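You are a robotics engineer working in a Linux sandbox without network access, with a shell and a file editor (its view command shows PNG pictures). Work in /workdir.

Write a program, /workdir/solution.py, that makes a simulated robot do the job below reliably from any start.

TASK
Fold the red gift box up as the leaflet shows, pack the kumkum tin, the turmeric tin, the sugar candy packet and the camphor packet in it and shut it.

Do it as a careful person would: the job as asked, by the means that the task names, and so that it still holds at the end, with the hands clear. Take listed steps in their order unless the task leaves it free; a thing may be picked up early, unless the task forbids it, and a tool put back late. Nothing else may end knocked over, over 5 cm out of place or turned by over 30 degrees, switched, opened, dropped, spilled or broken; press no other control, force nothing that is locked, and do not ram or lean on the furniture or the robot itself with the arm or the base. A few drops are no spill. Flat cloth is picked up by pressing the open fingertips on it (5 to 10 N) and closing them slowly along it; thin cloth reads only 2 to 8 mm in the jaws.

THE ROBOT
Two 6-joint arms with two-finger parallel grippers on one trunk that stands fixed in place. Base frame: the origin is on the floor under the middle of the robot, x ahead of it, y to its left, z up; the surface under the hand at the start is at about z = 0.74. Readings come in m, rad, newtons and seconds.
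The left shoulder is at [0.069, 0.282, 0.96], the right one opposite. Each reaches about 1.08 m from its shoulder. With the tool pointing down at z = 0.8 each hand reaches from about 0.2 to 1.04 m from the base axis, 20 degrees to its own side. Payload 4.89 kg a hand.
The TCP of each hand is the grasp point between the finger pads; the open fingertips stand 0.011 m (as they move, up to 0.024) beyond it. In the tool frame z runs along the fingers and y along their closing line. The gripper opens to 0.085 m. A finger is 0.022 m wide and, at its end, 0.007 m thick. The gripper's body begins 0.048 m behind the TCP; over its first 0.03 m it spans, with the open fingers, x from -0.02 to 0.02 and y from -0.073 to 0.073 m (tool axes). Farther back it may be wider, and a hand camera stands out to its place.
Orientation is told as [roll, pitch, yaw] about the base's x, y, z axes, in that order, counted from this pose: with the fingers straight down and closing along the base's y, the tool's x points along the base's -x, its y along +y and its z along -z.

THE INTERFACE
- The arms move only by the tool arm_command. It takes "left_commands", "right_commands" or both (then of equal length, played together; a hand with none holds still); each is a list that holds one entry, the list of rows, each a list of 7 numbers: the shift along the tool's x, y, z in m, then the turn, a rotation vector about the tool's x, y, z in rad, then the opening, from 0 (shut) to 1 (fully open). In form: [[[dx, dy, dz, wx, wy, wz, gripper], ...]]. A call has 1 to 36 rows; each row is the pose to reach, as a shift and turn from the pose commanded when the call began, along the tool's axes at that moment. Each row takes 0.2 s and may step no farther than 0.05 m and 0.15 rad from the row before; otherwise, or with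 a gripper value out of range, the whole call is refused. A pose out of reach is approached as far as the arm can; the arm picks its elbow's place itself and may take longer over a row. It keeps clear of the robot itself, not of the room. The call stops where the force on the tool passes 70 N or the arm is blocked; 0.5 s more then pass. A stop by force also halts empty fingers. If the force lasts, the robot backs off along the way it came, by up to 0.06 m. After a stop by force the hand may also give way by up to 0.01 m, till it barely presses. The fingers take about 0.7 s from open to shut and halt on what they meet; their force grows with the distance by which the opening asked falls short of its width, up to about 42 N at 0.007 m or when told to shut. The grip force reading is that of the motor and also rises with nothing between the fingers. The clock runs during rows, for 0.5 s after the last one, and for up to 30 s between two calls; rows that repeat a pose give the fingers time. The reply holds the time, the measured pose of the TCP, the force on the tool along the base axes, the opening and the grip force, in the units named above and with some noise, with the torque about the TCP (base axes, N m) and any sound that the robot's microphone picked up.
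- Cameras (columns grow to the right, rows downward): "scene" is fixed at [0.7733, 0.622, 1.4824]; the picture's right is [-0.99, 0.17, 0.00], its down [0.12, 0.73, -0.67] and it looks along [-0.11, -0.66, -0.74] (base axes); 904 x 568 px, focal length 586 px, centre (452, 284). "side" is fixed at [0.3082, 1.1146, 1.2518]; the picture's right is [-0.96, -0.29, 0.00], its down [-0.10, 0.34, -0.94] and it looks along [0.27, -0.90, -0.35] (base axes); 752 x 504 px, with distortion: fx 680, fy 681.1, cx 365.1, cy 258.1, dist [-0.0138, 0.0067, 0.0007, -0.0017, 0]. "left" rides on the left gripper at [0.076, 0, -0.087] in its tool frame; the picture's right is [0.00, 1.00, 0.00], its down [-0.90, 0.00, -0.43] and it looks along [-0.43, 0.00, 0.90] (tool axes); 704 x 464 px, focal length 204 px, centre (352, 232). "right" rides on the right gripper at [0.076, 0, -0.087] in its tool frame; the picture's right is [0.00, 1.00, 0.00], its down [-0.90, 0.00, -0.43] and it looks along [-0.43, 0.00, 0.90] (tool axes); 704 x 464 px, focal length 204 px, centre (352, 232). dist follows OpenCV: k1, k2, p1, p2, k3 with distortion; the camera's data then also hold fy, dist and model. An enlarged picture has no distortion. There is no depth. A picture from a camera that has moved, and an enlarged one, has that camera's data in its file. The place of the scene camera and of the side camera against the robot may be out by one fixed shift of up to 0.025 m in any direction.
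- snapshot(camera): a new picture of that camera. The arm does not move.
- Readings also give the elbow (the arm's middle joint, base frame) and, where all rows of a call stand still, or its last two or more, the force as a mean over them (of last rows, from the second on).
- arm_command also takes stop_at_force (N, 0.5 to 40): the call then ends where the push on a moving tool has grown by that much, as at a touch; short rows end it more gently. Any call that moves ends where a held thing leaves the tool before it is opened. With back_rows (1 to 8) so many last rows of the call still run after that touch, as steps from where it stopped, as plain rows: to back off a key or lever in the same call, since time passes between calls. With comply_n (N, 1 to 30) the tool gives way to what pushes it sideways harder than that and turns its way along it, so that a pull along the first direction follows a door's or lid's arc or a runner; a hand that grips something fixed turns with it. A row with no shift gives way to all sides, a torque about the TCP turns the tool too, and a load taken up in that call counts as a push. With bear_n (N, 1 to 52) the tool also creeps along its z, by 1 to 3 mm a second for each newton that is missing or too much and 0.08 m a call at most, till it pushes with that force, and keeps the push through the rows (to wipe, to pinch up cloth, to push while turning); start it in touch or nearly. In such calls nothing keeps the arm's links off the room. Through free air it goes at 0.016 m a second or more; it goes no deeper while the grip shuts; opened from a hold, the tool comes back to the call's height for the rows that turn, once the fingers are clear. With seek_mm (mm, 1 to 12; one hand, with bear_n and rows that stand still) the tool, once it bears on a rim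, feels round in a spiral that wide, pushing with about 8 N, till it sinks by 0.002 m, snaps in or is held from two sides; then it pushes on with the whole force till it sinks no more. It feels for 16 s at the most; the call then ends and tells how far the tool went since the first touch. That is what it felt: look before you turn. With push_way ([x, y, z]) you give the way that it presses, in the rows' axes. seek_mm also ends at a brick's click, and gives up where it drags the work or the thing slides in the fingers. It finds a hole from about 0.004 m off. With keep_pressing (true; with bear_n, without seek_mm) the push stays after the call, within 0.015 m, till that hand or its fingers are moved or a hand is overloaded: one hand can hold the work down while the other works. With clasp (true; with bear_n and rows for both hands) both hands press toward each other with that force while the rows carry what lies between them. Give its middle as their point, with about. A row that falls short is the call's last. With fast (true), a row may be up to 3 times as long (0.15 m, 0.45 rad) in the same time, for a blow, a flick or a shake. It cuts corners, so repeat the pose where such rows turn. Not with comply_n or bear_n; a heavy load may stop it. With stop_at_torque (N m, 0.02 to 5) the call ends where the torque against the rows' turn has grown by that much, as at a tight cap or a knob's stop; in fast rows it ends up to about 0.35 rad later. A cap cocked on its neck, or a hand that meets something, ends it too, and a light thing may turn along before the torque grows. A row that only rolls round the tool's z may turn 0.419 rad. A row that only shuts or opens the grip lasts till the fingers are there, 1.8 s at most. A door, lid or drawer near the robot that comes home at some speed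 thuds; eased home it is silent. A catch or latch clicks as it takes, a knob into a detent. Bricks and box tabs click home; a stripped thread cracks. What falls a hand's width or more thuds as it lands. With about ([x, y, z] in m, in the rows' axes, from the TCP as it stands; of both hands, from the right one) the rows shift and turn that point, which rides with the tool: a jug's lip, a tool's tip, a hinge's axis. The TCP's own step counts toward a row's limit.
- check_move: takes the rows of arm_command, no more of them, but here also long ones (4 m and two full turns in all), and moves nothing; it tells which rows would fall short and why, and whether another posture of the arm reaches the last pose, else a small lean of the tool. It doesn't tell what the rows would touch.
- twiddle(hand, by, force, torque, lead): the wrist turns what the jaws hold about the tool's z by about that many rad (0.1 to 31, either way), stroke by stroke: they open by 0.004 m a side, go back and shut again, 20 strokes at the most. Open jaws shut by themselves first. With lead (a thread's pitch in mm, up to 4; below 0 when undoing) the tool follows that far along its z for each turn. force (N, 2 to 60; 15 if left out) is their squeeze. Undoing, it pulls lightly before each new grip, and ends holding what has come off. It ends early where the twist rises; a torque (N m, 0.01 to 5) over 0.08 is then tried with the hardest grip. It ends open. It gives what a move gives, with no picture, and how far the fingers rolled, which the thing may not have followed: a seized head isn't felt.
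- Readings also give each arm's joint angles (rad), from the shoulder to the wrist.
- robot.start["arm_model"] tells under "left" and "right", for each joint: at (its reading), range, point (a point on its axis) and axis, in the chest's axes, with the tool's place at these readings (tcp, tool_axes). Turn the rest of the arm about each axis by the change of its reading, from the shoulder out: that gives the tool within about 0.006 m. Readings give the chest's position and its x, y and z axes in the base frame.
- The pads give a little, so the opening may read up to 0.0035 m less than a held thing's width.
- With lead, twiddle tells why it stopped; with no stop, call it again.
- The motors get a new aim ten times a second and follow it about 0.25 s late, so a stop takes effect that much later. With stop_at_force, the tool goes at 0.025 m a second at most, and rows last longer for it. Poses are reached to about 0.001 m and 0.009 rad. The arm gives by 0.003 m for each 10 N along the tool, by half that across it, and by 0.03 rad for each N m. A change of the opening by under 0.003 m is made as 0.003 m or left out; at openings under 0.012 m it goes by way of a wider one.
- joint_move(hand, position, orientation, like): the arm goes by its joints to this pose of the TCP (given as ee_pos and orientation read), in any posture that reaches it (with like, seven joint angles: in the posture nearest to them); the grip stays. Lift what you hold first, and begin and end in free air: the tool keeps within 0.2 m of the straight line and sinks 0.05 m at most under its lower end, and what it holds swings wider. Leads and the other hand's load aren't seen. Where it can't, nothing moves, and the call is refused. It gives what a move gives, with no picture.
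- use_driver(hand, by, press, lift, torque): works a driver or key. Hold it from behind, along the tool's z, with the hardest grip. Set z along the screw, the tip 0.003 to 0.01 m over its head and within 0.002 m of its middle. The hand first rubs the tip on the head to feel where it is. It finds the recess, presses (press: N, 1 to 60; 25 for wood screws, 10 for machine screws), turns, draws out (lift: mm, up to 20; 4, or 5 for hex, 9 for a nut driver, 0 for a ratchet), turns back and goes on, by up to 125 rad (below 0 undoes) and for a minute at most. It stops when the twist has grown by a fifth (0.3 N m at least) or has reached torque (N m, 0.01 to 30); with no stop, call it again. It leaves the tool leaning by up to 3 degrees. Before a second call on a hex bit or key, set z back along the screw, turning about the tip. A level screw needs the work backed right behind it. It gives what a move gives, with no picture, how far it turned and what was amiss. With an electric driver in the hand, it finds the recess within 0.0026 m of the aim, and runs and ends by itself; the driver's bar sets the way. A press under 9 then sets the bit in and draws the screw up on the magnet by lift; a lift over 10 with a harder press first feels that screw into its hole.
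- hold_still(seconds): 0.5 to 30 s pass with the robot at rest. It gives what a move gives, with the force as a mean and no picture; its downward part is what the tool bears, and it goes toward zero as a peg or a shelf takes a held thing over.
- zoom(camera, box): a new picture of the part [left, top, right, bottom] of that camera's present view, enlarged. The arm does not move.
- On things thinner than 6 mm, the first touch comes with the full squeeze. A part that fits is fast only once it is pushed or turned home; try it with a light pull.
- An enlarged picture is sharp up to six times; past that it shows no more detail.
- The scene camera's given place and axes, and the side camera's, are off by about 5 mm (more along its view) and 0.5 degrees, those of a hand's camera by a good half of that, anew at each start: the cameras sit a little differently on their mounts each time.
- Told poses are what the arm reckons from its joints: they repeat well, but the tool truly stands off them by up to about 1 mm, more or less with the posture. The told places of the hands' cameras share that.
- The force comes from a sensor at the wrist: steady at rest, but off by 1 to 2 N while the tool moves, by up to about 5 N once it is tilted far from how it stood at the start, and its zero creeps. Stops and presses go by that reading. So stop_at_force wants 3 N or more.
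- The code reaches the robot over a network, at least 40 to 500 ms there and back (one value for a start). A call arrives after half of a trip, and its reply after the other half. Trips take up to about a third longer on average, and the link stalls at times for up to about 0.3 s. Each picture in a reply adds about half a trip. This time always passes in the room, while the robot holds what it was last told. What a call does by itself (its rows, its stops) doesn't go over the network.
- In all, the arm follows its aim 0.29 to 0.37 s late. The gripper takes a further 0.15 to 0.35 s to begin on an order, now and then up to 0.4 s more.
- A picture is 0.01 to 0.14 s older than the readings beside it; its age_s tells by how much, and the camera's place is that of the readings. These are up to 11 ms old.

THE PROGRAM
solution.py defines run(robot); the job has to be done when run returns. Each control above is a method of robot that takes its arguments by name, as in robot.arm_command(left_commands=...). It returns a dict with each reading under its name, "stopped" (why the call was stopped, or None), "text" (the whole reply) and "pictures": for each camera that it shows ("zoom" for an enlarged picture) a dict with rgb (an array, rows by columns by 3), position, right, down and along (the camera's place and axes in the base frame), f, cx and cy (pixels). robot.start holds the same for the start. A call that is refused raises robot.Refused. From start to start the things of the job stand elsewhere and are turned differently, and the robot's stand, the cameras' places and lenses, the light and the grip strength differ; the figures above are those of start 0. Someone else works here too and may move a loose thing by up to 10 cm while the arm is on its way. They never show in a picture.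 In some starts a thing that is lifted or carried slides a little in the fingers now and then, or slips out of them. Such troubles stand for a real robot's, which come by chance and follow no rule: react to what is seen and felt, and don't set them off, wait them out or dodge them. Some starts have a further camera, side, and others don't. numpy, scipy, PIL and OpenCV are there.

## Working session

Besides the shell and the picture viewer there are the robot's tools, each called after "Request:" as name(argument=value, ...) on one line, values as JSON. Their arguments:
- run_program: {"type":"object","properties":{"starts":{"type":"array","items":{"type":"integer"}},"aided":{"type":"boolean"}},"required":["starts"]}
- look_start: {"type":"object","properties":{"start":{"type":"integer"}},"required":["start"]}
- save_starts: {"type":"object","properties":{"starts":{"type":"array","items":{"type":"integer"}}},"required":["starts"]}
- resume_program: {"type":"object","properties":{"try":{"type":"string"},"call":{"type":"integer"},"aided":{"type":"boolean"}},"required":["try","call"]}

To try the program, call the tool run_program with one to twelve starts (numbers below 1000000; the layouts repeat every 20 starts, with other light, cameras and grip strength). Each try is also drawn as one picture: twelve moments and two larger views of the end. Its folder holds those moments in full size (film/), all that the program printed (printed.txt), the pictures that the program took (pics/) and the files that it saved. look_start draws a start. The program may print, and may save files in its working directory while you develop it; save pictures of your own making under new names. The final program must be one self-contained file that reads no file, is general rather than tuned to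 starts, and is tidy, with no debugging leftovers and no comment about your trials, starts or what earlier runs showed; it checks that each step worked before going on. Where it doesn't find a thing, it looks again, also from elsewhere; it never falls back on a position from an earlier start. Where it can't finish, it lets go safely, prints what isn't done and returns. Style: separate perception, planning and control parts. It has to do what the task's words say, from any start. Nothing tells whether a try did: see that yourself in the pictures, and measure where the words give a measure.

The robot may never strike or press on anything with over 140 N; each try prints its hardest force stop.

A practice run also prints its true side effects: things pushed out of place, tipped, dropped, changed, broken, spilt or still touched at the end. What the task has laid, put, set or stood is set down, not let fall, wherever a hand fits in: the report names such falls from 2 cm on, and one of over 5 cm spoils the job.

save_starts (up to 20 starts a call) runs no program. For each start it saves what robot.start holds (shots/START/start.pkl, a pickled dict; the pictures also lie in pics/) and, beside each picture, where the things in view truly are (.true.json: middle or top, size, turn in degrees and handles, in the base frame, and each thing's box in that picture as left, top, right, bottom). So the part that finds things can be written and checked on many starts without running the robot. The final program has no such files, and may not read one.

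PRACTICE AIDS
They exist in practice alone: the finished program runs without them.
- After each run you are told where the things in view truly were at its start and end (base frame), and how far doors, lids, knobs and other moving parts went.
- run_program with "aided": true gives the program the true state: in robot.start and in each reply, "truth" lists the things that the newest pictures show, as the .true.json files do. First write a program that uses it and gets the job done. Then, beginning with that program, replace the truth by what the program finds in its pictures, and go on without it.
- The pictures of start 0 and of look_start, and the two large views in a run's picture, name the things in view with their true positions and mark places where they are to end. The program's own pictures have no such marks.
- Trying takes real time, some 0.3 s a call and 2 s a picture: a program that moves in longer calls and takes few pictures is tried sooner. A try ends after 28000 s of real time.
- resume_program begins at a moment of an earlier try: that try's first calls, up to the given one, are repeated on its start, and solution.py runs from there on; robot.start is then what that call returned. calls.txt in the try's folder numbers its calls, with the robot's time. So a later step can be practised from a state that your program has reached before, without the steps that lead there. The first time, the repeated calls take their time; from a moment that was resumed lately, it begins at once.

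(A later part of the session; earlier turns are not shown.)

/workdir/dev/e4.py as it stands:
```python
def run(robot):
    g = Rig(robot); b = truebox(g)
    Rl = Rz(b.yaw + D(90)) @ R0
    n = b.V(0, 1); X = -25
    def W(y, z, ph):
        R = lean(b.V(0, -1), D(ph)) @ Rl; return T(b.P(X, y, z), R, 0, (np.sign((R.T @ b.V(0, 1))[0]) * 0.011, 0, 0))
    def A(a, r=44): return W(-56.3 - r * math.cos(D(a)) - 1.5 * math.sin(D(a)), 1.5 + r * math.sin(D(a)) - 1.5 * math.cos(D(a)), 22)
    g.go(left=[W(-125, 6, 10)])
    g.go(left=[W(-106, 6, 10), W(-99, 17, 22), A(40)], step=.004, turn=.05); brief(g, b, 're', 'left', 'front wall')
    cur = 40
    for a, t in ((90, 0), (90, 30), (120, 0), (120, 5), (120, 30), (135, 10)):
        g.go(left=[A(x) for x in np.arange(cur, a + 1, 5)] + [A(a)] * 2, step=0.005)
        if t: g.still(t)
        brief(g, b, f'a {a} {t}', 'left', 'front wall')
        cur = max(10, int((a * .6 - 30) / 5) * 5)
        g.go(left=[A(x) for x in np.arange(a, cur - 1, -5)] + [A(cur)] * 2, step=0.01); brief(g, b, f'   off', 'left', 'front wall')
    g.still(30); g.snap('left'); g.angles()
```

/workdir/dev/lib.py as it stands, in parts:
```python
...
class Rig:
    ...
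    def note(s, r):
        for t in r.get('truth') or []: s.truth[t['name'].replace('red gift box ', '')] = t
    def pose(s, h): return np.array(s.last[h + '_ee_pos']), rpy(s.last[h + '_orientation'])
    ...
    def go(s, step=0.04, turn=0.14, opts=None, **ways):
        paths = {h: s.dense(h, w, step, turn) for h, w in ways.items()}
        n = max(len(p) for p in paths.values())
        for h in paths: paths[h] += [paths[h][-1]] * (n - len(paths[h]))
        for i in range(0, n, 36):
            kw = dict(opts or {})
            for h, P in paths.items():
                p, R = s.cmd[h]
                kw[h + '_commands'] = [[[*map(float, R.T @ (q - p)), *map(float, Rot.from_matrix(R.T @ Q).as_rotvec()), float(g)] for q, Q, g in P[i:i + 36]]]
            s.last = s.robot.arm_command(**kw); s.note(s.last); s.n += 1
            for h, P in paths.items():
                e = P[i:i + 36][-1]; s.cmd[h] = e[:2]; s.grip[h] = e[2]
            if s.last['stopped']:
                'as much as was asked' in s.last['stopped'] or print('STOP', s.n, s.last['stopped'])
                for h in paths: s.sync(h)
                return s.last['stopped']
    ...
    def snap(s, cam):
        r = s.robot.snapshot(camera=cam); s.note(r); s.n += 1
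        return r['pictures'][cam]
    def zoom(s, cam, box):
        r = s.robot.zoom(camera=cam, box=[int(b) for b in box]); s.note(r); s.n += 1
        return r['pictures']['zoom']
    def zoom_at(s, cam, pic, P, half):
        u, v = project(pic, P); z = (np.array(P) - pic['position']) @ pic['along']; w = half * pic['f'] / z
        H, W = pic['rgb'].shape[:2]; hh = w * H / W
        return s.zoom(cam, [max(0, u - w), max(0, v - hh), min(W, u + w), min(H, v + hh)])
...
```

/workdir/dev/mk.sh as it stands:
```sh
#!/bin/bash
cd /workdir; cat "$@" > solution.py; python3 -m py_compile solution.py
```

View /workdir/tmp/a.png

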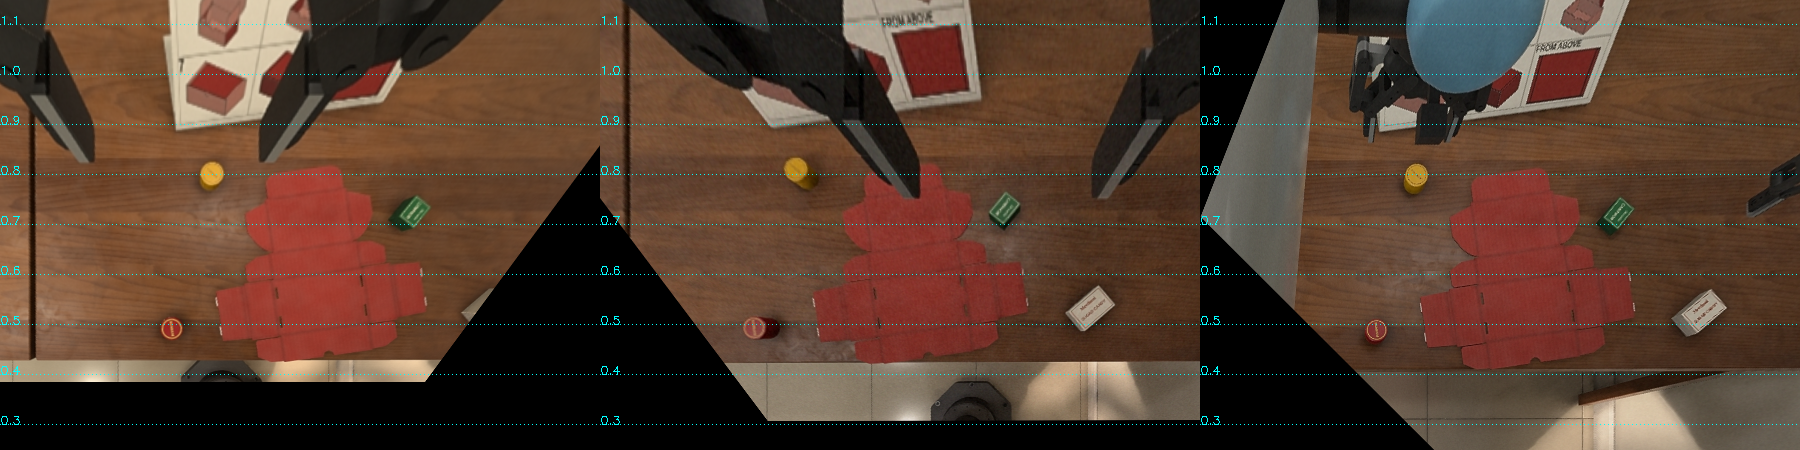

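```bash
cd /workdir && cat > dev/core.py <<'E'
import math
from typing import NamedTuple

import cv2
import numpy as np
from scipy.spatial.transform import Rotation

TABLE = 740.0
STROKE = 85.4
HANDS = ("left", "right")
DOWN = np.diag([-1.0, 1.0, -1.0])


def sin(a):
    return math.sin(math.radians(a))


def cos(a):
    return math.cos(math.radians(a))


def turn2(a):
    return np.array([[cos(a), -sin(a)], [sin(a), cos(a)]])


def wrap(a, period=360.0):
    return (a + period / 2) % period - period / 2


def spin(*degrees):
    return Rotation.from_rotvec(np.radians(degrees)).as_matrix()


def finger_reach(w):
    """How far the finger ends stand beyond the TCP at opening w."""
    return 9.7 + math.sqrt(57.5 ** 2 - (w / 2 - 5.7) ** 2) - 44.0


class Key(NamedTuple):
    """A hand pose. The point (ox, oy) of the finger ends, in tool axes, is at (x, y, z); the camera
    is on the side of azimuth cam; the hand leans lx, ly degrees toward +x, +y and is w open."""
    x: float
    y: float
    z: float
    cam: float = -90.0
    lx: float = 0.0
    ly: float = 0.0
    w: float = 0.0
    ox: float = 0.0
    oy: float = 0.0

    def but(self, **changes):
        return self._replace(**changes)

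    def moved(self, x=0.0, y=0.0, z=0.0):
        return self._replace(x=self.x + x, y=self.y + y, z=self.z + z)

    def axes(self):
        return spin(-self.ly, self.lx, 0) @ spin(0, 0, self.cam + 180) @ DOWN

    def tcp(self):
        return np.array(self[:3]) - self.axes() @ [self.ox, self.oy, finger_reach(self.w)]

    def on_lowest_corner(self):
        rise = self.axes()[2]
        return self._replace(ox=-11 * float(np.clip(rise[0] * 30, -1, 1)),
                             oy=-(self.w / 2 + 6) * float(np.clip(rise[1] * 30, -1, 1)))


class Frame(NamedTuple):
    """A level frame on the table; with side = -1 its x is mirrored."""
    x: float
    y: float
    yaw: float
    side: int = 1

    def mirrored(self, side):
        return self._replace(side=side)

    def point(self, x, y):
        return np.array([self.x, self.y]) + turn2(self.yaw) @ [x * self.side, y]

    def local(self, p):
        return (np.asarray(p)[..., :2] - [self.x, self.y]) @ turn2(self.yaw) * [self.side, 1]

    def key(self, k):
        lx, ly = turn2(self.yaw) @ [k.lx * self.side, k.ly]
        cam = k.cam if self.side > 0 else -180 - k.cam
        return Key(*self.point(k.x, k.y), k.z + TABLE, cam + self.yaw, lx, ly, k.w, k.ox, k.oy * self.side)

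    def keys(self, *keys):
        return [self.key(k) for k in keys]


class Trouble(Exception):
    pass


class Arms:
    """Moves the hands through keys (base frame) and keeps the newest readings."""

    def __init__(self, robot):
        self.robot = robot
        self.reply = robot.start
        self.key = {}
        for hand in HANDS:
            self.key[hand] = Key(0, 0, 0, -180, w=min(STROKE, self.width(hand)))
            self.key[hand] = self.measured(hand)

    def width(self, hand):
        return 1000 * self.reply[hand + "_grip_width"]

    def force(self, hand):
        return np.array(self.reply.get(hand + "_mean force", self.reply[hand + "_force"]))

    def measured(self, hand):
        """The hand's pose as read, told like its present key."""
        like = self.key[hand]
        axes = Rotation.from_euler("xyz", self.reply[hand + "_orientation"]).as_matrix() @ DOWN
        up = -axes[:, 2]
        level = math.hypot(up[0], up[1])
        lx, ly = up[:2] / max(level, 1e-9) * math.degrees(math.atan2(level, up[2]))
        side = spin(-ly, lx, 0).T @ axes[:, 0]
        cam = like.cam + wrap(math.degrees(math.atan2(side[1], side[0])) - like.cam)
        tip = 1000 * np.array(self.reply[hand + "_ee_pos"]) + axes @ [like.ox, like.oy, finger_reach(like.w)]
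        return Key(*tip, cam, lx, ly, like.w, like.ox, like.oy)

    def _steps(self, start, keys, step, turn):
        out = []
        for end in keys:
            a, b = np.array(start, float), np.array(end, float)
            swing = 1.05 * np.linalg.norm(b[3:6] - a[3:6])
            shift = np.linalg.norm(b[:3] - a[:3])
            reach = shift + np.linalg.norm(b[7:] - a[7:]) + swing * 0.8
            n = max(1, math.ceil(max(shift / step, swing / turn, reach / 46) - 1e-6))
            out += [Key(*(a + (b - a) * i / n)) for i in range(1, n + 1)]
            start = end
        return out

    def move(self, paths, step=45.0, turn=8.3, **options):
        """Plays the hands' lists of keys together; returns why it stopped, or None."""
        steps = {hand: self._steps(self.key[hand], keys, step, turn) for hand, keys in paths.items()}
        count = max(map(len, steps.values()))
        for first in range(0, count, 36):
            rows, ends = {}, {}
            for hand, keys in steps.items():
                part = (keys + keys[-1:] * count)[first:min(first + 36, count)]
                origin, axes = self.key[hand].tcp(), self.key[hand].axes()
                rows[hand + "_commands"] = [[
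                    [*(axes.T @ (k.tcp() - origin) / 1000).tolist(),
                     *Rotation.from_matrix(axes.T @ k.axes()).as_rotvec().tolist(),
                     float(np.clip(k.w / STROKE, 0, 1))] for k in part]]
                ends[hand] = part[-1]
            self.reply = self.robot.arm_command(**rows, **options)
            self.key.update(ends)
            if self.reply["stopped"] or "bear_n" in options:
                self.key.update({hand: self.measured(hand) for hand in paths})
            if self.reply["stopped"]:
                return self.reply["stopped"]
        return None

    def wait(self, seconds):
        self.reply = self.robot.hold_still(seconds=seconds)
E
cat > dev/dbg.py <<'E'

np.set_printoptions(precision=1, suppress=True, linewidth=170)
SHORT = {'front wall': 'f', 'back wall': 'b', 'lid': 'lid', 'tuck flap': 'tuck'}
for _s in ('left', 'right'):
    for _k, _v in {'front ear': 'fe', 'back ear': 'be', 'outer wall': 'o', 'wall top': 't', 'inner wall': 'i', 'lid wing': 'w'}.items(): SHORT[f'{_s} {_k}'] = _s[0] + _v
class Spy:
    def __init__(s, robot):
        s.r = robot; s.start = robot.start; s.Refused = robot.Refused; s.n = 0; s.truth = {}; s.ang = {}; s.shown = {}; s.note(robot.start)
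    def note(s, r):
        for t in r.get('truth') or []:
            n = t['name'].replace('red gift box ', ''); s.truth[n] = t
            if n in SHORT: s.ang[SHORT[n]] = t['now']
    def __getattr__(s, name):
        def call(**k):
            r = getattr(s.r, name)(**k); s.n += 1; s.note(r)
            if r.get('stopped') and 'as much as was asked' not in r['stopped']: print('STOP', s.n, r['stopped'])
            for l in r.get('text', '').split('\n'):
                if 'sound' in l.lower() or 'click' in l.lower(): print('  SOUND', s.n, l[:120])
            return r
        return call
    def box(s):
        b = s.truth['red gift box']; return Frame(b['centre'][0] * 1000, b['centre'][1] * 1000, b['yaw'])
def say(A, tag, *hands):
    s = A.robot; b = s.box(); o = f'[{s.n}] {A.reply["time_s"]:.0f}s {tag}'
    for h in hands:
        m = A.measured(h); F = A.force(h); e = np.linalg.norm(np.array(m[:3]) - A.key[h][:3])
        o += f' {h[0]}:{np.r_[b.local(m[:2]), m.z - TABLE]} e{e:.1f} F{np.r_[F[:2] @ turn2(b.yaw), F[2]]} w{A.width(h):.0f}'
    ch = {k: v for k, v in s.ang.items() if abs(v - s.shown.get(k, 0)) > .9}; s.shown.update(ch)
    t = s.truth['red gift box']; bb = (t['centre'], t['yaw'], t['tilt'])
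    if bb != s.shown.get('box'): o += f' box{bb}'; s.shown['box'] = bb
    print(o, ' '.join(f'{k}={v:.0f}' for k, v in ch.items()))
def resume(robot, **w):
    A = Arms(Spy(robot))
    for h in HANDS:
        A.key[h] = A.key[h].but(w=w.get(h + '_w', A.key[h].w if A.key[h].w > 3 else 0), cam=w.get(h, -180)); A.key[h] = A.measured(h)
    return A
def shot(A, cam, P=None, half=120):
    """zoomed picture round a base-frame point"""
    pic = A.robot.start['pictures'].get(cam) if cam in ('scene', 'side') else None
    if pic is None: pic = A.robot.snapshot(camera=cam)['pictures'][cam]
    if P is None: return pic
    d = np.array(P) / 1000 - pic['position']; z = d @ pic['along']; u = pic['cx'] + pic['f'] * (d @ pic['right']) / z; v = pic['cy'] + pic['f'] * (d @ pic['down']) / z
    H, W = pic['rgb'].shape[:2]; r = half / 1000 * pic['f'] / z
    return A.robot.zoom(camera=cam, box=[int(max(0, u - r)), int(max(0, v - r * H / W)), int(min(W, u + r)), int(min(H, v + r * H / W))])
E
cat > dev/f1.py <<'E'
def drag(A, box, goal):
    mid = wrap(goal.yaw - box.yaw) / 2
    a = wrap(-90 - (box.yaw + mid))
    def at(f, s, z):
        p = f.point(*(np.array([0, 20]) + s * 110 * turn2(a)[:, 0])); u = turn2(f.yaw + a)[:, 0] * s * 12
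        return Key(*p, TABLE + z, -180, *u).on_lowest_corner()
    S = {'left': -1, 'right': 1}
    A.move({h: [at(box, s, 60), at(box, s, 12)] for h, s in S.items()})
    A.move({h: [at(box, s, -0.5)] * 2 for h, s in S.items()}, step=5); say(A, 'press', *HANDS)
    fr = [Frame(*(np.array(box[:3]) + t * np.array([goal.x - box.x, goal.y - box.y, 2 * mid]))) for t in np.linspace(0, 1, 7)]
    A.move({h: [at(f, s, -0.5) for f in fr] for h, s in S.items()}, step=15); say(A, 'dragged', *HANDS)
    A.move({h: [at(goal, s, 10), at(goal, s, 60)] for h, s in S.items()}); say(A, 'up')
def front(a, r=44):
    return Key(24, -56.3 - r * cos(a) - 1.5 * sin(a), 1.5 + r * sin(a) - 1.5 * cos(a), -90, 12, -max(22, 45 - a * .5), 0, -11)
def run(robot):
    A = resume(robot); spy = A.robot
    drag(A, spy.box(), Frame(425 + 76, 0, -90)); b = spy.box()
    hold = Key(-10, 15, 3, -90, -32, 12).on_lowest_corner()
    A.move({'left': b.keys(hold.moved(z=50), hold.moved(z=8)), 'right': b.keys(front(-20).moved(y=-50, z=75), front(-20).moved(y=-35))})
    A.move({'left': b.keys(hold.moved(z=-9), hold.moved(z=-9)), 'right': b.keys(front(-20))}, step=8); say(A, 'hold', *HANDS)
    for lo, hi in ((-10, 30), (40, 90), (100, 130), (138, 138)):
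        A.move({'right': b.keys(*[front(a) for a in range(lo, hi + 1, 10)])}, step=10); say(A, f'a{hi}', *HANDS)
    A.wait(3); say(A, 'held', 'right')
    A.move({'right': b.keys(*[front(a) for a in range(130, 50, -15)], front(55).moved(y=-30, z=40))}); say(A, 'off', *HANDS)
    A.move({'left': b.keys(hold.moved(z=8), hold.moved(z=90))}); say(A, 'free')
E
dev/mk.sh dev/core.py dev/dbg.py dev/f1.py
```

```text
(no output)
```

Request:
run_program(starts=[19], aided=true)

```text
start 19: the program ran to its end; ended at 30 s after 13 calls; force stops 0; side effects: none; picture: runs/019_start19/film.png
truly, at the start (base frame, m): red gift box middle [0.545, -0.045, 0.741], turned -82.0 degrees; kumkum tin middle [0.494, 0.258, 0.752], turned -173.0 degrees; red gift box inside top [0.549, -0.044, 0.743], turned -82.0 degrees; turmeric tin middle [0.793, 0.18, 0.752], turned -133.0 degrees; sugar candy packet middle [0.529, -0.378, 0.752], turned -49.0 degrees; camphor packet middle [0.72, -0.213, 0.751], turned 140.0 degrees; red gift box right inner wall middle [0.571, -0.225, 0.741], turned to 0.0 degrees (shut 90.0, open 0.0); red gift box right wall top middle [0.567, -0.195, 0.741], turned to 0.0 degrees (shut 90.0, open 0.0); red gift box right outer wall middle [0.562, -0.165, 0.741], turned to -0.0 degrees (shut 90.0, open 0.0); red gift box right front ear middle [0.48, -0.17, 0.741], turned to -0.0 degrees (shut 90.0, open 0.0); red gift box right back ear middle [0.643, -0.147, 0.741], turned to 0.0 degrees (shut 90.0, open 0.0); red gift box left inner wall middle [0.52, 0.135, 0.741], turned to 0.0 degrees (shut 90.0, open 0.0); red gift box front wall middle [0.462, -0.057, 0.741], turned to 0.0 degrees (shut 90.0, open 0.0); red gift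 box left back ear middle [0.611, 0.08, 0.741], turned to 0.0 degrees (shut 90.0, open 0.0); red gift box left lid wing middle [0.697, 0.08, 0.741], turned to 0.0 degrees (shut 90.0, open 0.0); red gift box left wall top middle [0.524, 0.105, 0.741], turned to 0.0 degrees (shut 90.0, open 0.0)
truly, at the end (base frame, m): red gift box middle [0.511, -0.009, 0.742], turned -84.0 degrees; kumkum tin middle [0.494, 0.258, 0.752], turned -173.0 degrees; red gift box inside top [0.515, -0.009, 0.743], turned -84.0 degrees; turmeric tin middle [0.793, 0.18, 0.752], turned -133.0 degrees; sugar candy packet middle [0.529, -0.378, 0.752], turned -49.0 degrees; camphor packet middle [0.72, -0.213, 0.751], turned 140.0 degrees; red gift box back wall middle [0.594, 0.0, 0.742], turned to 0.0 degrees (shut 90.0, open 0.0); red gift box front wall middle [0.427, -0.019, 0.742], turned to 0.1 degrees (shut 90.0, open 0.0); red gift box left outer wall middle [0.497, 0.111, 0.742], turned to 0.0 degrees (shut 90.0, open 0.0); red gift box left back ear middle [0.58, 0.113, 0.742], turned to 0.0 degrees (shut 90.0, open 0.0); red gift box left front ear middle [0.416, 0.096, 0.742], turned to 0.0 degrees (shut 90.0, open 0.0); red gift box left wall top middle [0.494, 0.141, 0.742], turned to 0.4 degrees (shut 90.0, open 0.0); red gift box right outer wall middle [0.524, -0.13, 0.742], turned to 0.0 degrees (shut 90.0, open 0.0); red gift box right back ear middle [0.605, -0.115, 0.742], turned to 0.1 degrees (shut 90.0, open 0.0); red gift box lid middle [0.676, 0.009, 0.742], turned to -0.0 degrees (shut 90.0, open 0.0); red gift box right front ear middle [0.441, -0.132, 0.742], turned to 0.1 degrees (shut 90.0, open 0.0)
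truly, parts that move: red gift box right inner wall turns from 90 (shut) to 0 (open) degrees: 0 at the start, 0 to 0 on the way, 0 at the end; red gift box right wall top turns from 90 (shut) to 0 (open) degrees: 0 at the start, 0 to 0.1 on the way, 0.1 at the end; red gift box right outer wall turns from 90 (shut) to 0 (open) degrees: -0 at the start, -0 to -0 on the way, 0 at the end; red gift box right front ear turns from 90 (shut) to 0 (open) degrees: -0 at the start, -0 to 0.1 on the way, 0.1 at the end; red gift box right back ear turns from 90 (shut) to 0 (open) degrees: 0 at the start, 0 to 0.1 on the way, 0.1 at the end; red gift box left inner wall turns from 90 (shut) to 0 (open) degrees: 0 at the start, 0 to 0 on the way, 0 at the end; red gift box front wall turns from 90 (shut) to 0 (open) degrees: 0 at the start, 0 to 0.1 on the way, 0.1 at the end; red gift box left back ear turns from 90 (shut) to 0 (open) degrees: 0 at the start, 0 to 0 on the way, 0 at the end
[2] 5s press l:[-109.5   27.3    3.1] e3.6 F[-0.6 -1.5  8.5] w0 r:[109.7  11.9   3.8] e4.3 F[-0.3 -2.4 10.4] w0 box([0.545, -0.045, 0.741], -82.0, 0) 
[3] 7s dragged l:[-116.2   31.4    2.8] e3.7 F[1.9 1.9 8.3] w0 r:[101.2  -6.4   3.9] e5.0 F[ 4.6  3.2 10.7] w0 box([0.511, -0.01, 0.741], -84.0, 0) 
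[4] 9s up box([0.51, -0.009, 0.742], -84.0, 0) 
[6] 14s hold l:[-10.9  14.9   1.1] e7.1 F[-1.5 -5.3 20.2] w0 r:[  24.8 -125.7   60.5] e80.7 F[ 0.1 -2.1 -2.6] w0 box([0.51, -0.01, 0.741], -84.0, 0) 
[7] 16s a30 l:[-10.9  15.1   1.1] e7.1 F[-1.8 -4.9 20.2] w0 r:[  25.  -123.2   96.9] e79.9 F[ 0.1 -0.7 -2.1] w0 
[8] 18s a90 l:[-10.9  15.1   1.1] e7.1 F[-1.7 -4.9 20.4] w0 r:[ 25.3 -84.5 119.4] e78.7 F[ 0.1 -1.1 -1.1] w0 
[9] 20s a130 l:[-10.9  15.2   1.1] e7.1 F[-1.3 -4.7 20.4] w0 r:[ 24.8 -56.6 110. ] e78.8 F[-0.6 -1.  -0.7] w0 
[10] 21s a138 l:[-10.8  15.1   1.1] e7.1 F[-1.6 -4.2 19.9] w0 r:[ 24.5 -52.  105.7] e78.6 F[-0.2 -1.1 -0.4] w0 
[11] 25s held r:[ 25.3 -53.  105.9] e78.8 F[-0.1 -0.9 -0.6] w0 box([0.511, -0.01, 0.741], -84.0, 0) 
[12] 28s off l:[-10.9  14.3   1.1] e7.1 F[-1.4 -4.  19.9] w0 r:[  25.  -140.1  152.3] e80.2 F[-0.2 -0.3 -1.1] w0 
[13] 29s free box([0.511, -0.009, 0.742], -84.0, 0)
```

View /workdir/runs/019_start19/film.png

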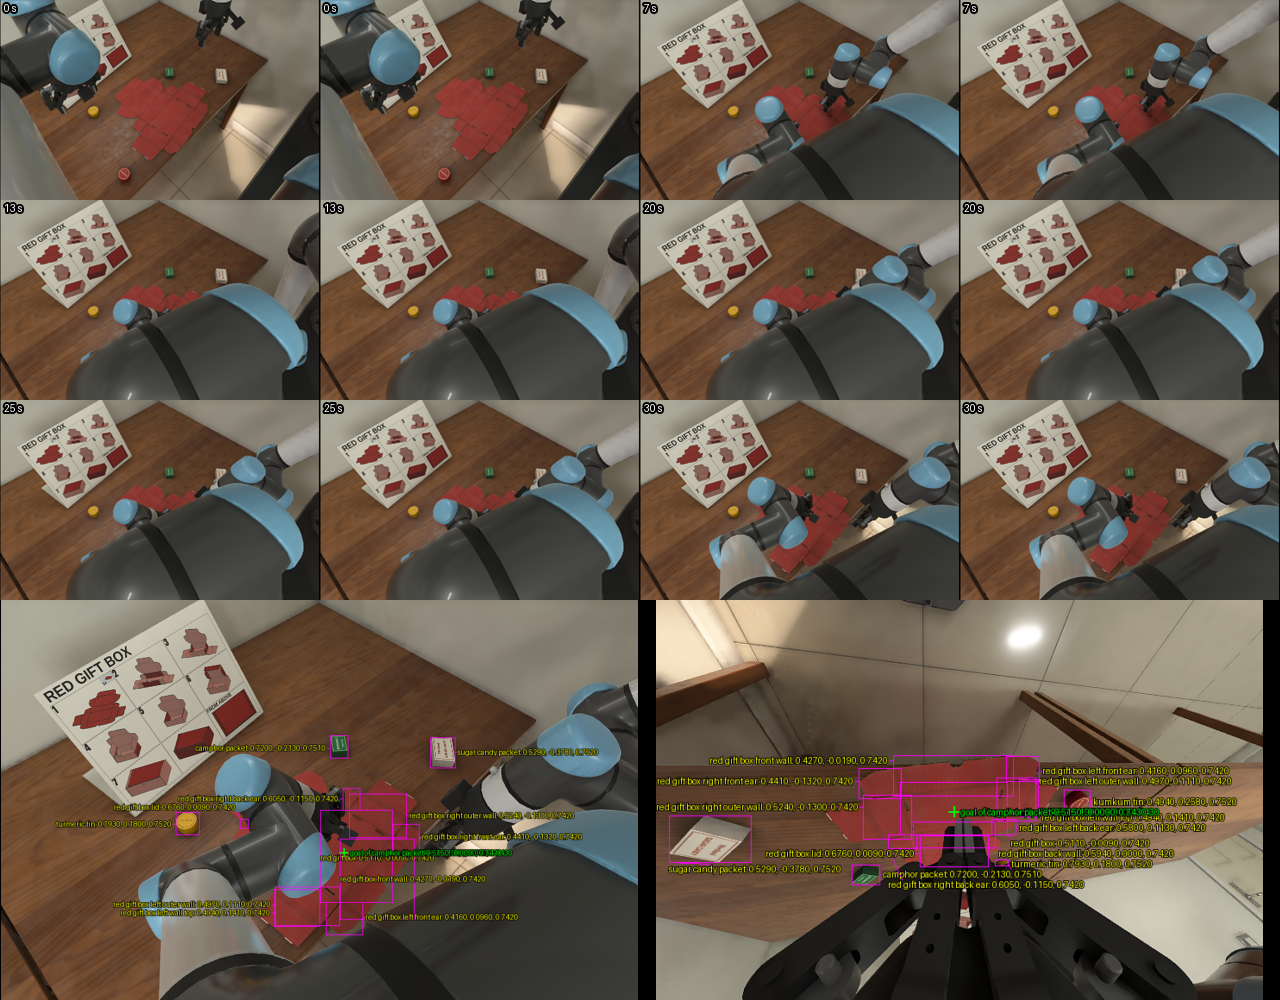

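```bash
cd /workdir && python3 - <<'E'
import pickle
s=pickle.load(open('shots/19/start.pkl','rb'))
for k,v in s.items():
    if k not in('pictures',): print(k, str(v)[:1800])
E
```

```text
stopped None
text time_s: 0.0
left_ee_pos: [0.6357, 0.2491, 1.0584]
left_orientation: [0.0, 0.0, 0.0]
left_force: [0.0, 0.0, 0.0]
left_ft_torque: [0.0, 0.0, 0.0]
left_grip_width: 0.0852
left_gripper_force: 0.1
left_joint angles: [0.063, 0.237, 0.0, 1.52, 1.758, 1.571, 0.063]
left_elbow: [0.1591, 0.407, 1.3731]
right_ee_pos: [0.5516, -0.2228, 1.048]
right_orientation: [0.002, -0.005, 0.0]
right_force: [0.0, 0.0, 0.0]
right_ft_torque: [0.0, 0.0, 0.0]
right_grip_width: 0.0852
right_gripper_force: 0.1
right_joint angles: [0.126, 0.072, 0.0, 1.742, 1.819, 1.569, 0.124]
right_elbow: [0.0891, -0.409, 1.3839]
chest position: [0.0002, 0.0001, 0.96]
chest axes: [[1.0, 0.0, 0.0], [0.0, 1.0, 0.0], [0.0, 0.0, 1.0]]
time_s 0.0
left_ee_pos [0.6357, 0.2491, 1.0584]
left_orientation [0.0, 0.0, 0.0]
left_force [0.0, 0.0, 0.0]
left_ft_torque [0.0, 0.0, 0.0]
left_grip_width 0.0852
left_gripper_force 0.1
left_joint angles [0.063, 0.237, 0.0, 1.52, 1.758, 1.571, 0.063]
left_elbow [0.1591, 0.407, 1.3731]
right_ee_pos [0.5516, -0.2228, 1.048]
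right_orientation [0.002, -0.005, 0.0]
right_force [0.0, 0.0, 0.0]
right_ft_torque [0.0, 0.0, 0.0]
right_grip_width 0.0852
right_gripper_force 0.1
right_joint angles [0.126, 0.072, 0.0, 1.742, 1.819, 1.569, 0.124]
right_elbow [0.0891, -0.409, 1.3839]
chest position [0.0002, 0.0001, 0.96]
chest axes [[1.0, 0.0, 0.0], [0.0, 1.0, 0.0], [0.0, 0.0, 1.0]]
arm_model {'left': {'at': [0.06353, 0.23771, 0.0, 1.52001, 1.7579, 1.57062, 0.06336], 'range': [[-2.96706, 2.96706], [-1.65806, 1.95477], [0.0, 0.0], [0.03491, 2.86234], [-1.15192, 4.76475], [-2.96706, 2.96706], [-3.05433, 3.05433]], 'point': [[0.06, 0.42, 0.0], [0.0512, 0.2823, 0.0], [0.0512, 0.2823, 0.0], [0.1594, 0.4067, 0.4131], [0.5438, 0.3822, 0.3403], [0.5358, 0.2555, 0.3403], [0.6356, 0.2491, 0.2403]], 'axis': [[0.0, 0.0, -1.0], [0.0634, 0.998, 0.0], [0.0, 0.0, 0.0], [0.0634, 0.998, 0.0], [-0.0634, -0.998, 0.0], [0.998, -0.0634, 0.0003], [-0.0003, 0.0002, 1.0]], 'slides': [False, False, False, False, False, False, False], 'tcp': [0.6356, 0.2491, 0.0982], 'tool_axes': [[-1.0, 0.0, -0.0003], [0.0, 1.0, -0.0002], [0.0003, -0.0002, -1.0]]}, 'right': {'at': [0.12497, 0.07156, 0.0, 1.74219, 1.81898, 1.56957, 0.12462], 'range': [[-2.96706, 2.96706], [-1.65806, 1.95477], [0.0, 0.0], [0.03491, 2.86234], [-1.15192, 4.76475], [-2.96706, 2.96706], [-3.05433, 3.05433]], 'point': [[0.06, -0.42, 0.0], [0.0428, -0.2831, 0.0], [0.0428, -0.2831, 0.0], [0.0893, -0.4093, 0.4239], [0.4668, -0.3619, 0.3296], [0.451, -0.2359, 0.3296], [0.5507, -0.2232, 0.2301]], 'axis': [[0.0, 0.0, 1.0], [-0.1246, 0.9922, 0.0], [0.0, 0.0, 0.0], [-0.1246, 0.9922, 0.0], [0.1246, -0.9922, 0.0], [-0.9922, -0.1246, -0.0053], [0.0051, 0.0019, -1.0]], 'slides': [False, False, False, False, False, False, False], 'tcp': [0.5514, -0.2229, 0.0881], 'tool_axes': [[-1.0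, -0.0003, -0.0051], [-0.0003, 1.0, 0.0019], [0.0051, 0.0019, -1.0]]}}
```

```bash
cd /workdir && cat >> dev/dbg.py <<'E'
def chk(A, h, k):
    o, ax = A.key[h].tcp(), A.key[h].axes()
    t = A.robot.check_move(**{h + '_commands': [[[*(ax.T @ (k.tcp() - o) / 1000).tolist(), *Rotation.from_matrix(ax.T @ k.axes()).as_rotvec().tolist(), k.w / STROKE]]]})['text']
    return '.' if 'every row is in reach' in t else t
E
cat > dev/f1.py <<'E'
def drag(A, box, goal, pts, z, step):
    def at(f, p, z):
        u = turn2(f.yaw) @ np.array(p); u = u / np.linalg.norm(u) * 6
        return Key(*f.point(*p), TABLE + z, -180, *u).on_lowest_corner()
    A.move({h: [at(box, p, 30), at(box, p, 8)] for h, p in pts.items()})
    A.move({h: [at(box, p, z)] * 3 for h, p in pts.items()}, step=5); say(A, 'press', *pts)
    fr = [Frame(*(np.array(box[:3]) + t * (np.array(goal[:3]) - box[:3]))) for t in np.linspace(0, 1, 4)]
    A.move({h: [at(f, p, z) for f in fr] for h, p in pts.items()}, step=step); say(A, f'dragged to {np.array(goal[:3])}', *pts)
    A.move({h: [at(goal, p, 30)] for h, p in pts.items()})
def run(robot):
    A = resume(robot); spy = A.robot; seen = {}
    for x in (310, 360, 400):
        for lx in (0, 25, 45):
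            r = [chk(A, 'right', Key(x, -24, 725, -180, -ly, -lx)) for ly in (15, 25, 35, 45)]
            print(x, lx, [t if t == '.' else seen.setdefault(t[:60], (len(seen), t))[0] for t in r])
    for v in list(seen.values())[:2]: print(v)
    b = spy.box(); drag(A, b, b._replace(x=b.x + 40), {'left': (-110, 0), 'right': (110, 0)}, 0, 10)
    b = spy.box(); drag(A, b, b._replace(yaw=b.yaw - 12), {'left': (-190, 0), 'right': (190, 0)}, 0, 10)
    b = spy.box(); drag(A, b, b._replace(x=b.x - 40, y=b.y + 40, yaw=b.yaw + 12), {'left': (-190, 0), 'right': (190, 0)}, -3, 20)
E
dev/mk.sh dev/core.py dev/dbg.py dev/f1.py
```

```text
(no output)
```

Request:
run_program(starts=[19], aided=true)

```text
start 19: the program ran to its end; ended at 39 s after 48 calls; force stops 0; side effects: none; picture: runs/020_start19/film.png
truly, at the start (base frame, m): red gift box middle [0.545, -0.045, 0.741], turned -82.0 degrees; kumkum tin middle [0.494, 0.258, 0.752], turned -173.0 degrees; red gift box inside top [0.549, -0.044, 0.743], turned -82.0 degrees; turmeric tin middle [0.793, 0.18, 0.752], turned -133.0 degrees; sugar candy packet middle [0.529, -0.378, 0.752], turned -49.0 degrees; camphor packet middle [0.72, -0.213, 0.751], turned 140.0 degrees; red gift box right inner wall middle [0.571, -0.225, 0.741], turned to 0.0 degrees (shut 90.0, open 0.0); red gift box right wall top middle [0.567, -0.195, 0.741], turned to 0.0 degrees (shut 90.0, open 0.0); red gift box right outer wall middle [0.562, -0.165, 0.741], turned to -0.0 degrees (shut 90.0, open 0.0); red gift box right front ear middle [0.48, -0.17, 0.741], turned to -0.0 degrees (shut 90.0, open 0.0); red gift box right back ear middle [0.643, -0.147, 0.741], turned to 0.0 degrees (shut 90.0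, open 0.0); red gift box left inner wall middle [0.52, 0.135, 0.741], turned to 0.0 degrees (shut 90.0, open 0.0); red gift box front wall middle [0.462, -0.057, 0.741], turned to 0.0 degrees (shut 90.0, open 0.0); red gift box left back ear middle [0.611, 0.08, 0.741], turned to 0.0 degrees (shut 90.0, open 0.0); red gift box left lid wing middle [0.697, 0.08, 0.741], turned to 0.0 degrees (shut 90.0, open 0.0); red gift box left wall top middle [0.524, 0.105, 0.741], turned to 0.0 degrees (shut 90.0, open 0.0)
truly, at the end (base frame, m): red gift box middle [0.563, -0.021, 0.742], turned -82.0 degrees; kumkum tin middle [0.494, 0.258, 0.752], turned -173.0 degrees; red gift box inside top [0.567, -0.02, 0.743], turned -82.0 degrees; turmeric tin middle [0.793, 0.18, 0.752], turned -133.0 degrees; sugar candy packet middle [0.529, -0.378, 0.752], turned -49.0 degrees; camphor packet middle [0.72, -0.213, 0.751], turned 140.0 degrees; red gift box right wall top middle [0.585, -0.171, 0.742], turned to -0.4 degrees (shut 90.0, open 0.0); red gift box right inner wall middle [0.589, -0.201, 0.742], turned to 0.4 degrees (shut 90.0, open 0.0); red gift box left inner wall middle [0.537, 0.159, 0.742], turned to 0.1 degrees (shut 90.0, open 0.0); red gift box right outer wall middle [0.58, -0.141, 0.742], turned to 0.0 degrees (shut 90.0, open 0.0); red gift box left wall top middle [0.541, 0.129, 0.742], turned to -0.1 degrees (shut 90.0, open 0.0); red gift box left outer wall middle [0.545, 0.099, 0.742], turned to 0.0 degrees (shut 90.0, open 0.0); red gift box right front ear middle [0.498, -0.146, 0.742], turned to 0.1 degrees (shut 90.0, open 0.0); red gift box left front ear middle [0.464, 0.081, 0.742], turned to 0.1 degrees (shut 90.0, open 0.0); red gift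 box right back ear middle [0.661, -0.123, 0.742], turned to 0.1 degrees (shut 90.0, open 0.0); red gift box left back ear middle [0.628, 0.104, 0.742], turned to 0.2 degrees (shut 90.0, open 0.0)
truly, parts that move: red gift box right inner wall turns from 90 (shut) to 0 (open) degrees: 0 at the start, 0 to 0.5 on the way, 0.4 at the end; red gift box right wall top turns from 90 (shut) to 0 (open) degrees: 0 at the start, -0.4 to 0.2 on the way, -0.4 at the end; red gift box right outer wall turns from 90 (shut) to 0 (open) degrees: -0 at the start, -0 to -0 on the way, 0 at the end; red gift box right front ear turns from 90 (shut) to 0 (open) degrees: -0 at the start, -0 to 0.1 on the way, 0.1 at the end; red gift box right back ear turns from 90 (shut) to 0 (open) degrees: 0 at the start, 0 to 0.1 on the way, 0.1 at the end; red gift box left inner wall turns from 90 (shut) to 0 (open) degrees: 0 at the start, 0 to 0.2 on the way, 0.1 at the end; red gift box front wall turns from 90 (shut) to 0 (open) degrees: 0 at the start, 0 to 0 on the way, 0 at the end; red gift box left back ear turns from 90 (shut) to 0 (open) degrees: 0 at the start, 0 to 0.2 on the way, 0.2 at the end
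310 0 ['.', '.', 0, 0]
310 25 ['.', '.', 0, 0]
310 45 [0, 0, 0, 0]
360 0 ['.', '.', '.', '.']
360 25 ['.', '.', 0, 0]
360 45 ['.', 0, 0, 0]
400 0 ['.', '.', '.', '.']
400 25 ['.', '.', 0, 0]
400 45 ['.', '.', 0, 0]
(0, "right hand would fall short: row 1 (row 1: the arm would meet the robot's body; short by 0.011 m and 0.017 rad; no clear posture reaches the last pose from here; it does with the tool turned by [-0.157, 0.192, -0.105] rad about the base axes)")
[38] 20s press l:[-110.1   -0.2    3.4] e3.4 F[-1.  -0.5  7.3] w0 r:[110.   -0.2   4.2] e4.3 F[ 0.3 -2.  10. ] w0 box([0.545, -0.045, 0.741], -82.0, 0) 
[39] 22s dragged to [585. -45. -82.] l:[-109.4    3.1    3.4] e3.5 F[-1.8 -4.8 11.9] w0 r:[110.3   2.9   4.2] e4.4 F[-0.4 -5.1 11.3] w0 box([0.581, -0.045, 0.741], -82.0, 0) 
[42] 27s press l:[-189.8    0.2    3.3] e3.3 F[-0.7 -0.9  8.7] w0 r:[190.2  -0.3   4.2] e4.3 F[-0.4 -3.1 10.7] w0 box([0.581, -0.045, 0.742], -82.0, 0) 
[43] 30s dragged to [581. -45. -94.] l:[-190.    21.     3.4] e3.4 F[-0.5 -5.6 11. ] w0 r:[188.1 -23.2   4.4] e4.9 F[ 0.9  4.6 10.2] w0 box([0.583, -0.046, 0.742], -87.0, 0) 
[46] 35s press l:[-189.5   -0.1    3.1] e6.1 F[-1.1 -3.  15.8] w0 r:[190.2  -0.1   4. ] e7.0 F[-0.4 -4.1 17.2] w0 box([0.582, -0.046, 0.742], -87.0, 0) 
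[47] 37s dragged to [542.  -6. -75.] l:[-203.8  -38.6    3.1] e7.4 F[ 4.5  7.3 14.6] w0 r:[171.    6.1   3.9] e7.2 F[ 0.4 -1.  15.6] w0 box([0.563, -0.021, 0.742], -82.0, 0)
```

```bash
cd /workdir
cat > dev/f1.py <<'E'
def cage(A, box, goal):
    by = wrap(goal.yaw - box.yaw); d = 1 if by > 0 else -1
    S = {'left': -1, 'right': 1}; dz = {h: 0 for h in S}
    def at(f, h, z, off=0):
        s = S[h]
        return f.key(Key(s * (138 + 1.5 + 11 + off), -s * d * (57 + 1.5 + 6 + off), z + dz[h], -90, w=0)).but(cam=f.yaw - 90)
    def at(f, h, z, off=0):
        s = S[h]
        return f.key(Key(s * (138 + 1.5 + 6 + off), -s * d * (57 + 1.5 + 11 + off), z + dz[h], -90))
    A.move({h: [at(box, h, 60, 10), at(box, h, 10, 10)] for h in S})
    A.move({h: [at(box, h, -3, 10)] * 2 for h in S}, step=5); say(A, 'touch', *HANDS)
    for h in S: dz[h] = A.measured(h).z - TABLE + .3
    fr = [Frame(*(np.array(box[:3]) + t * np.array([goal.x - box.x, goal.y - box.y, by]))) for t in np.linspace(0, 1, 7)]
    A.move({h: [at(box, h, 1, 10)] + [at(f, h, 1) for f in fr] for h in S}, step=15); say(A, 'dragged', *HANDS)
    A.move({h: [at(goal, h, 2, 8), at(goal, h, 60, 8)] for h in S}); say(A, 'up')
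def front(a, phi=24):
    if a < 66: 
        d, o = 15, 2
        y = -56.3 - 55 * cos(a) - 1.5 * sin(a) + d * sin(phi) + o * cos(phi); z = 1.5 + 55 * sin(a) - 1.5 * cos(a) - d * cos(phi) + o * sin(phi)
    else: y, z = -56.3 - 42 * cos(a) - 1.5 * sin(a), 1.5 + 42 * sin(a) - 1.5 * cos(a)
    return Key(24, y, z, -90, 10, -phi, 0, -11, -4)
def run(robot):
    A = resume(robot); spy = A.robot
    cage(A, spy.box(), Frame(425 + 76, 0, -90)); b = spy.box()
    hold = Key(-10, 15, 3, -90, -32, 12).on_lowest_corner()
    A.move({'left': b.keys(hold.moved(z=50), hold.moved(z=8)), 'right': b.keys(front(0).moved(y=-30, z=75), front(0).moved(y=-20, z=-5))})
    A.move({'left': b.keys(hold.moved(z=-10), hold.moved(z=-10)), 'right': b.keys(front(0).moved(y=-4, z=-5))}, step=8); say(A, 'hold', *HANDS)
    for lo, hi in ((0, 20), (30, 90), (100, 130), (138, 138)):
        A.move({'right': b.keys(*[front(a) for a in range(lo, hi + 1, 10)])}, step=10); say(A, f'a{hi}', *HANDS)
    A.wait(3); say(A, 'held', 'right')
    A.move({'right': b.keys(*[front(a) for a in range(130, 69, -15)], front(70).moved(y=-25), front(70).moved(y=-30, z=60))}); say(A, 'off', *HANDS)
    A.move({'left': b.keys(hold.moved(z=8), hold.moved(z=90))}); say(A, 'free')
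E
dev/mk.sh dev/core.py dev/dbg.py dev/f1.py
```

```text
(no output)
```

Request:
run_program(starts=[19], aided=true)

```text
start 19: the program ran to its end; ended at 30 s after 13 calls; force stops 0; side effects: none; picture: runs/021_start19/film.png
truly, at the start (base frame, m): red gift box middle [0.545, -0.045, 0.741], turned -82.0 degrees; kumkum tin middle [0.494, 0.258, 0.752], turned -173.0 degrees; red gift box inside top [0.549, -0.044, 0.743], turned -82.0 degrees; turmeric tin middle [0.793, 0.18, 0.752], turned -133.0 degrees; sugar candy packet middle [0.529, -0.378, 0.752], turned -49.0 degrees; camphor packet middle [0.72, -0.213, 0.751], turned 140.0 degrees; red gift box right inner wall middle [0.571, -0.225, 0.741], turned to 0.0 degrees (shut 90.0, open 0.0); red gift box right wall top middle [0.567, -0.195, 0.741], turned to 0.0 degrees (shut 90.0, open 0.0); red gift box right outer wall middle [0.562, -0.165, 0.741], turned to -0.0 degrees (shut 90.0, open 0.0); red gift box right front ear middle [0.48, -0.17, 0.741], turned to -0.0 degrees (shut 90.0, open 0.0); red gift box right back ear middle [0.643, -0.147, 0.741], turned to 0.0 degrees (shut 90.0, open 0.0); red gift box left inner wall middle [0.52, 0.135, 0.741], turned to 0.0 degrees (shut 90.0, open 0.0); red gift box front wall middle [0.462, -0.057, 0.741], turned to 0.0 degrees (shut 90.0, open 0.0); red gift box left back ear middle [0.611, 0.08, 0.741], turned to 0.0 degrees (shut 90.0, open 0.0); red gift box left lid wing middle [0.697, 0.08, 0.741], turned to 0.0 degrees (shut 90.0, open 0.0); red gift box left wall top middle [0.524, 0.105, 0.741], turned to 0.0 degrees (shut 90.0, open 0.0)
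truly, at the end (base frame, m): red gift box middle [0.526, -0.018, 0.742], turned -88.0 degrees; kumkum tin middle [0.494, 0.258, 0.752], turned -173.0 degrees; red gift box inside top [0.53, -0.018, 0.743], turned -88.0 degrees; turmeric tin middle [0.793, 0.18, 0.752], turned -133.0 degrees; sugar candy packet middle [0.529, -0.378, 0.752], turned -49.0 degrees; camphor packet middle [0.72, -0.213, 0.751], turned 140.0 degrees; red gift box front wall middle [0.464, -0.02, 0.768], turned to 77.7 degrees (shut 90.0, open 0.0); red gift box back wall middle [0.61, -0.015, 0.742], turned to 0.1 degrees (shut 90.0, open 0.0); red gift box right front ear middle [0.468, -0.135, 0.767], turned to -1.4 degrees (shut 90.0, open 0.0); red gift box left front ear middle [0.46, 0.095, 0.767], turned to -1.4 degrees (shut 90.0, open 0.0); red gift box left outer wall middle [0.522, 0.103, 0.742], turned to 0.0 degrees (shut 90.0, open 0.0); red gift box left back ear middle [0.605, 0.1, 0.742], turned to 0.0 degrees (shut 90.0, open 0.0); red gift box left wall top middle [0.521, 0.134, 0.742], turned to 0.0 degrees (shut 90.0, open 0.0); red gift box right outer wall middle [0.53, -0.139, 0.742], turned to -0.0 degrees (shut 90.0, open 0.0); red gift box right back ear middle [0.613, -0.13, 0.742], turned to 0.1 degrees (shut 90.0, open 0.0); red gift box lid middle [0.693, -0.012, 0.742], turned to -0.1 degrees (shut 90.0, open 0.0)
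truly, parts that move: red gift box right inner wall turns from 90 (shut) to 0 (open) degrees: 0 at the start, 0 to 0 on the way, 0 at the end; red gift box right wall top turns from 90 (shut) to 0 (open) degrees: 0 at the start, 0 to 0.2 on the way, 0.2 at the end; red gift box right outer wall turns from 90 (shut) to 0 (open) degrees: -0 at the start, -0 to -0 on the way, -0 at the end; red gift box right front ear turns from 90 (shut) to 0 (open) degrees: -0 at the start, -1.6 to -0 on the way, -1.4 at the end; red gift box right back ear turns from 90 (shut) to 0 (open) degrees: 0 at the start, 0 to 0.1 on the way, 0.1 at the end; red gift box left inner wall turns from 90 (shut) to 0 (open) degrees: 0 at the start, 0 to 0 on the way, -0 at the end; red gift box front wall turns from 90 (shut) to 0 (open) degrees: 0 at the start, 0 to 135.2 on the way, 77.7 at the end; red gift box left back ear turns from 90 (shut) to 0 (open) degrees: 0 at the start, 0 to 0 on the way, 0 at the end
[2] 5s touch l:[-155.4  -80.     1.2] e4.2 F[-1.3 -1.4 11.4] w0 r:[155.4  79.6   2.1] e5.1 F[ 0.5 -2.3 11.6] w0 box([0.545, -0.045, 0.741], -82.0, 0) 
[3] 8s dragged l:[-164.2  -89.8    2.1] e0.4 F[ 0.3 -0.2  0. ] w0 r:[129.8  44.3   5. ] e1.7 F[1.7 2.9 5.1] w0 box([0.524, -0.017, 0.741], -89.0, 0) 
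[4] 9s up box([0.525, -0.018, 0.742], -89.0, 0) 
[6] 14s hold l:[-9.8 15.2  1. ] e8.0 F[-1.6 -5.8 22.1] w0 r:[  24.1 -107.9  -17.6] e0.6 F[ 0.5 -0.9 -1.5] w0 box([0.525, -0.018, 0.741], -89.0, 0) 
[7] 16s a20 l:[-9.5 15.3  1.1] e8.2 F[-0.7 -3.4 21.2] w0 r:[  23.  -103.5    3.8] e2.8 F[ 0.7 -3.8 -5.7] w0 box([0.526, -0.018, 0.741], -88.0, 0) f=18
[8] 18s a90 l:[-9.3 15.8  1.1] e8.3 F[-0.1 -1.5 20.8] w0 r:[ 23.1 -61.4  42.4] e2.5 F[ 0.  -5.7 -4.2] w0 f=85
[9] 20s a130 l:[-9.3 15.9  1.1] e8.3 F[ 0.2 -1.2 20.4] w0 r:[ 23.1 -33.4  35.5] e1.8 F[-1.4 -5.7  0.4] w0 f=128
[10] 21s a138 l:[-9.3 15.9  1.1] e8.3 F[ 0.1 -1.1 20.6] w0 r:[ 23.2 -29.4  32.4] e2.6 F[-2.1 -6.   1.4] w0 f=135
[11] 25s held r:[ 23.3 -30.2  32.2] e2.3 F[-2.1 -5.8  1.4] w0 box([0.527, -0.018, 0.741], -88.0, 0) rfe=-2 lfe=-2
[12] 28s off l:[-9.4 15.   1.1] e8.3 F[-0.2 -0.3 20.3] w0 r:[  22.3 -105.4  100.7] e1.0 F[-0.  -0.4 -1.3] w0 f=78
[13] 30s free box([0.526, -0.018, 0.742], -88.0, 0)
```

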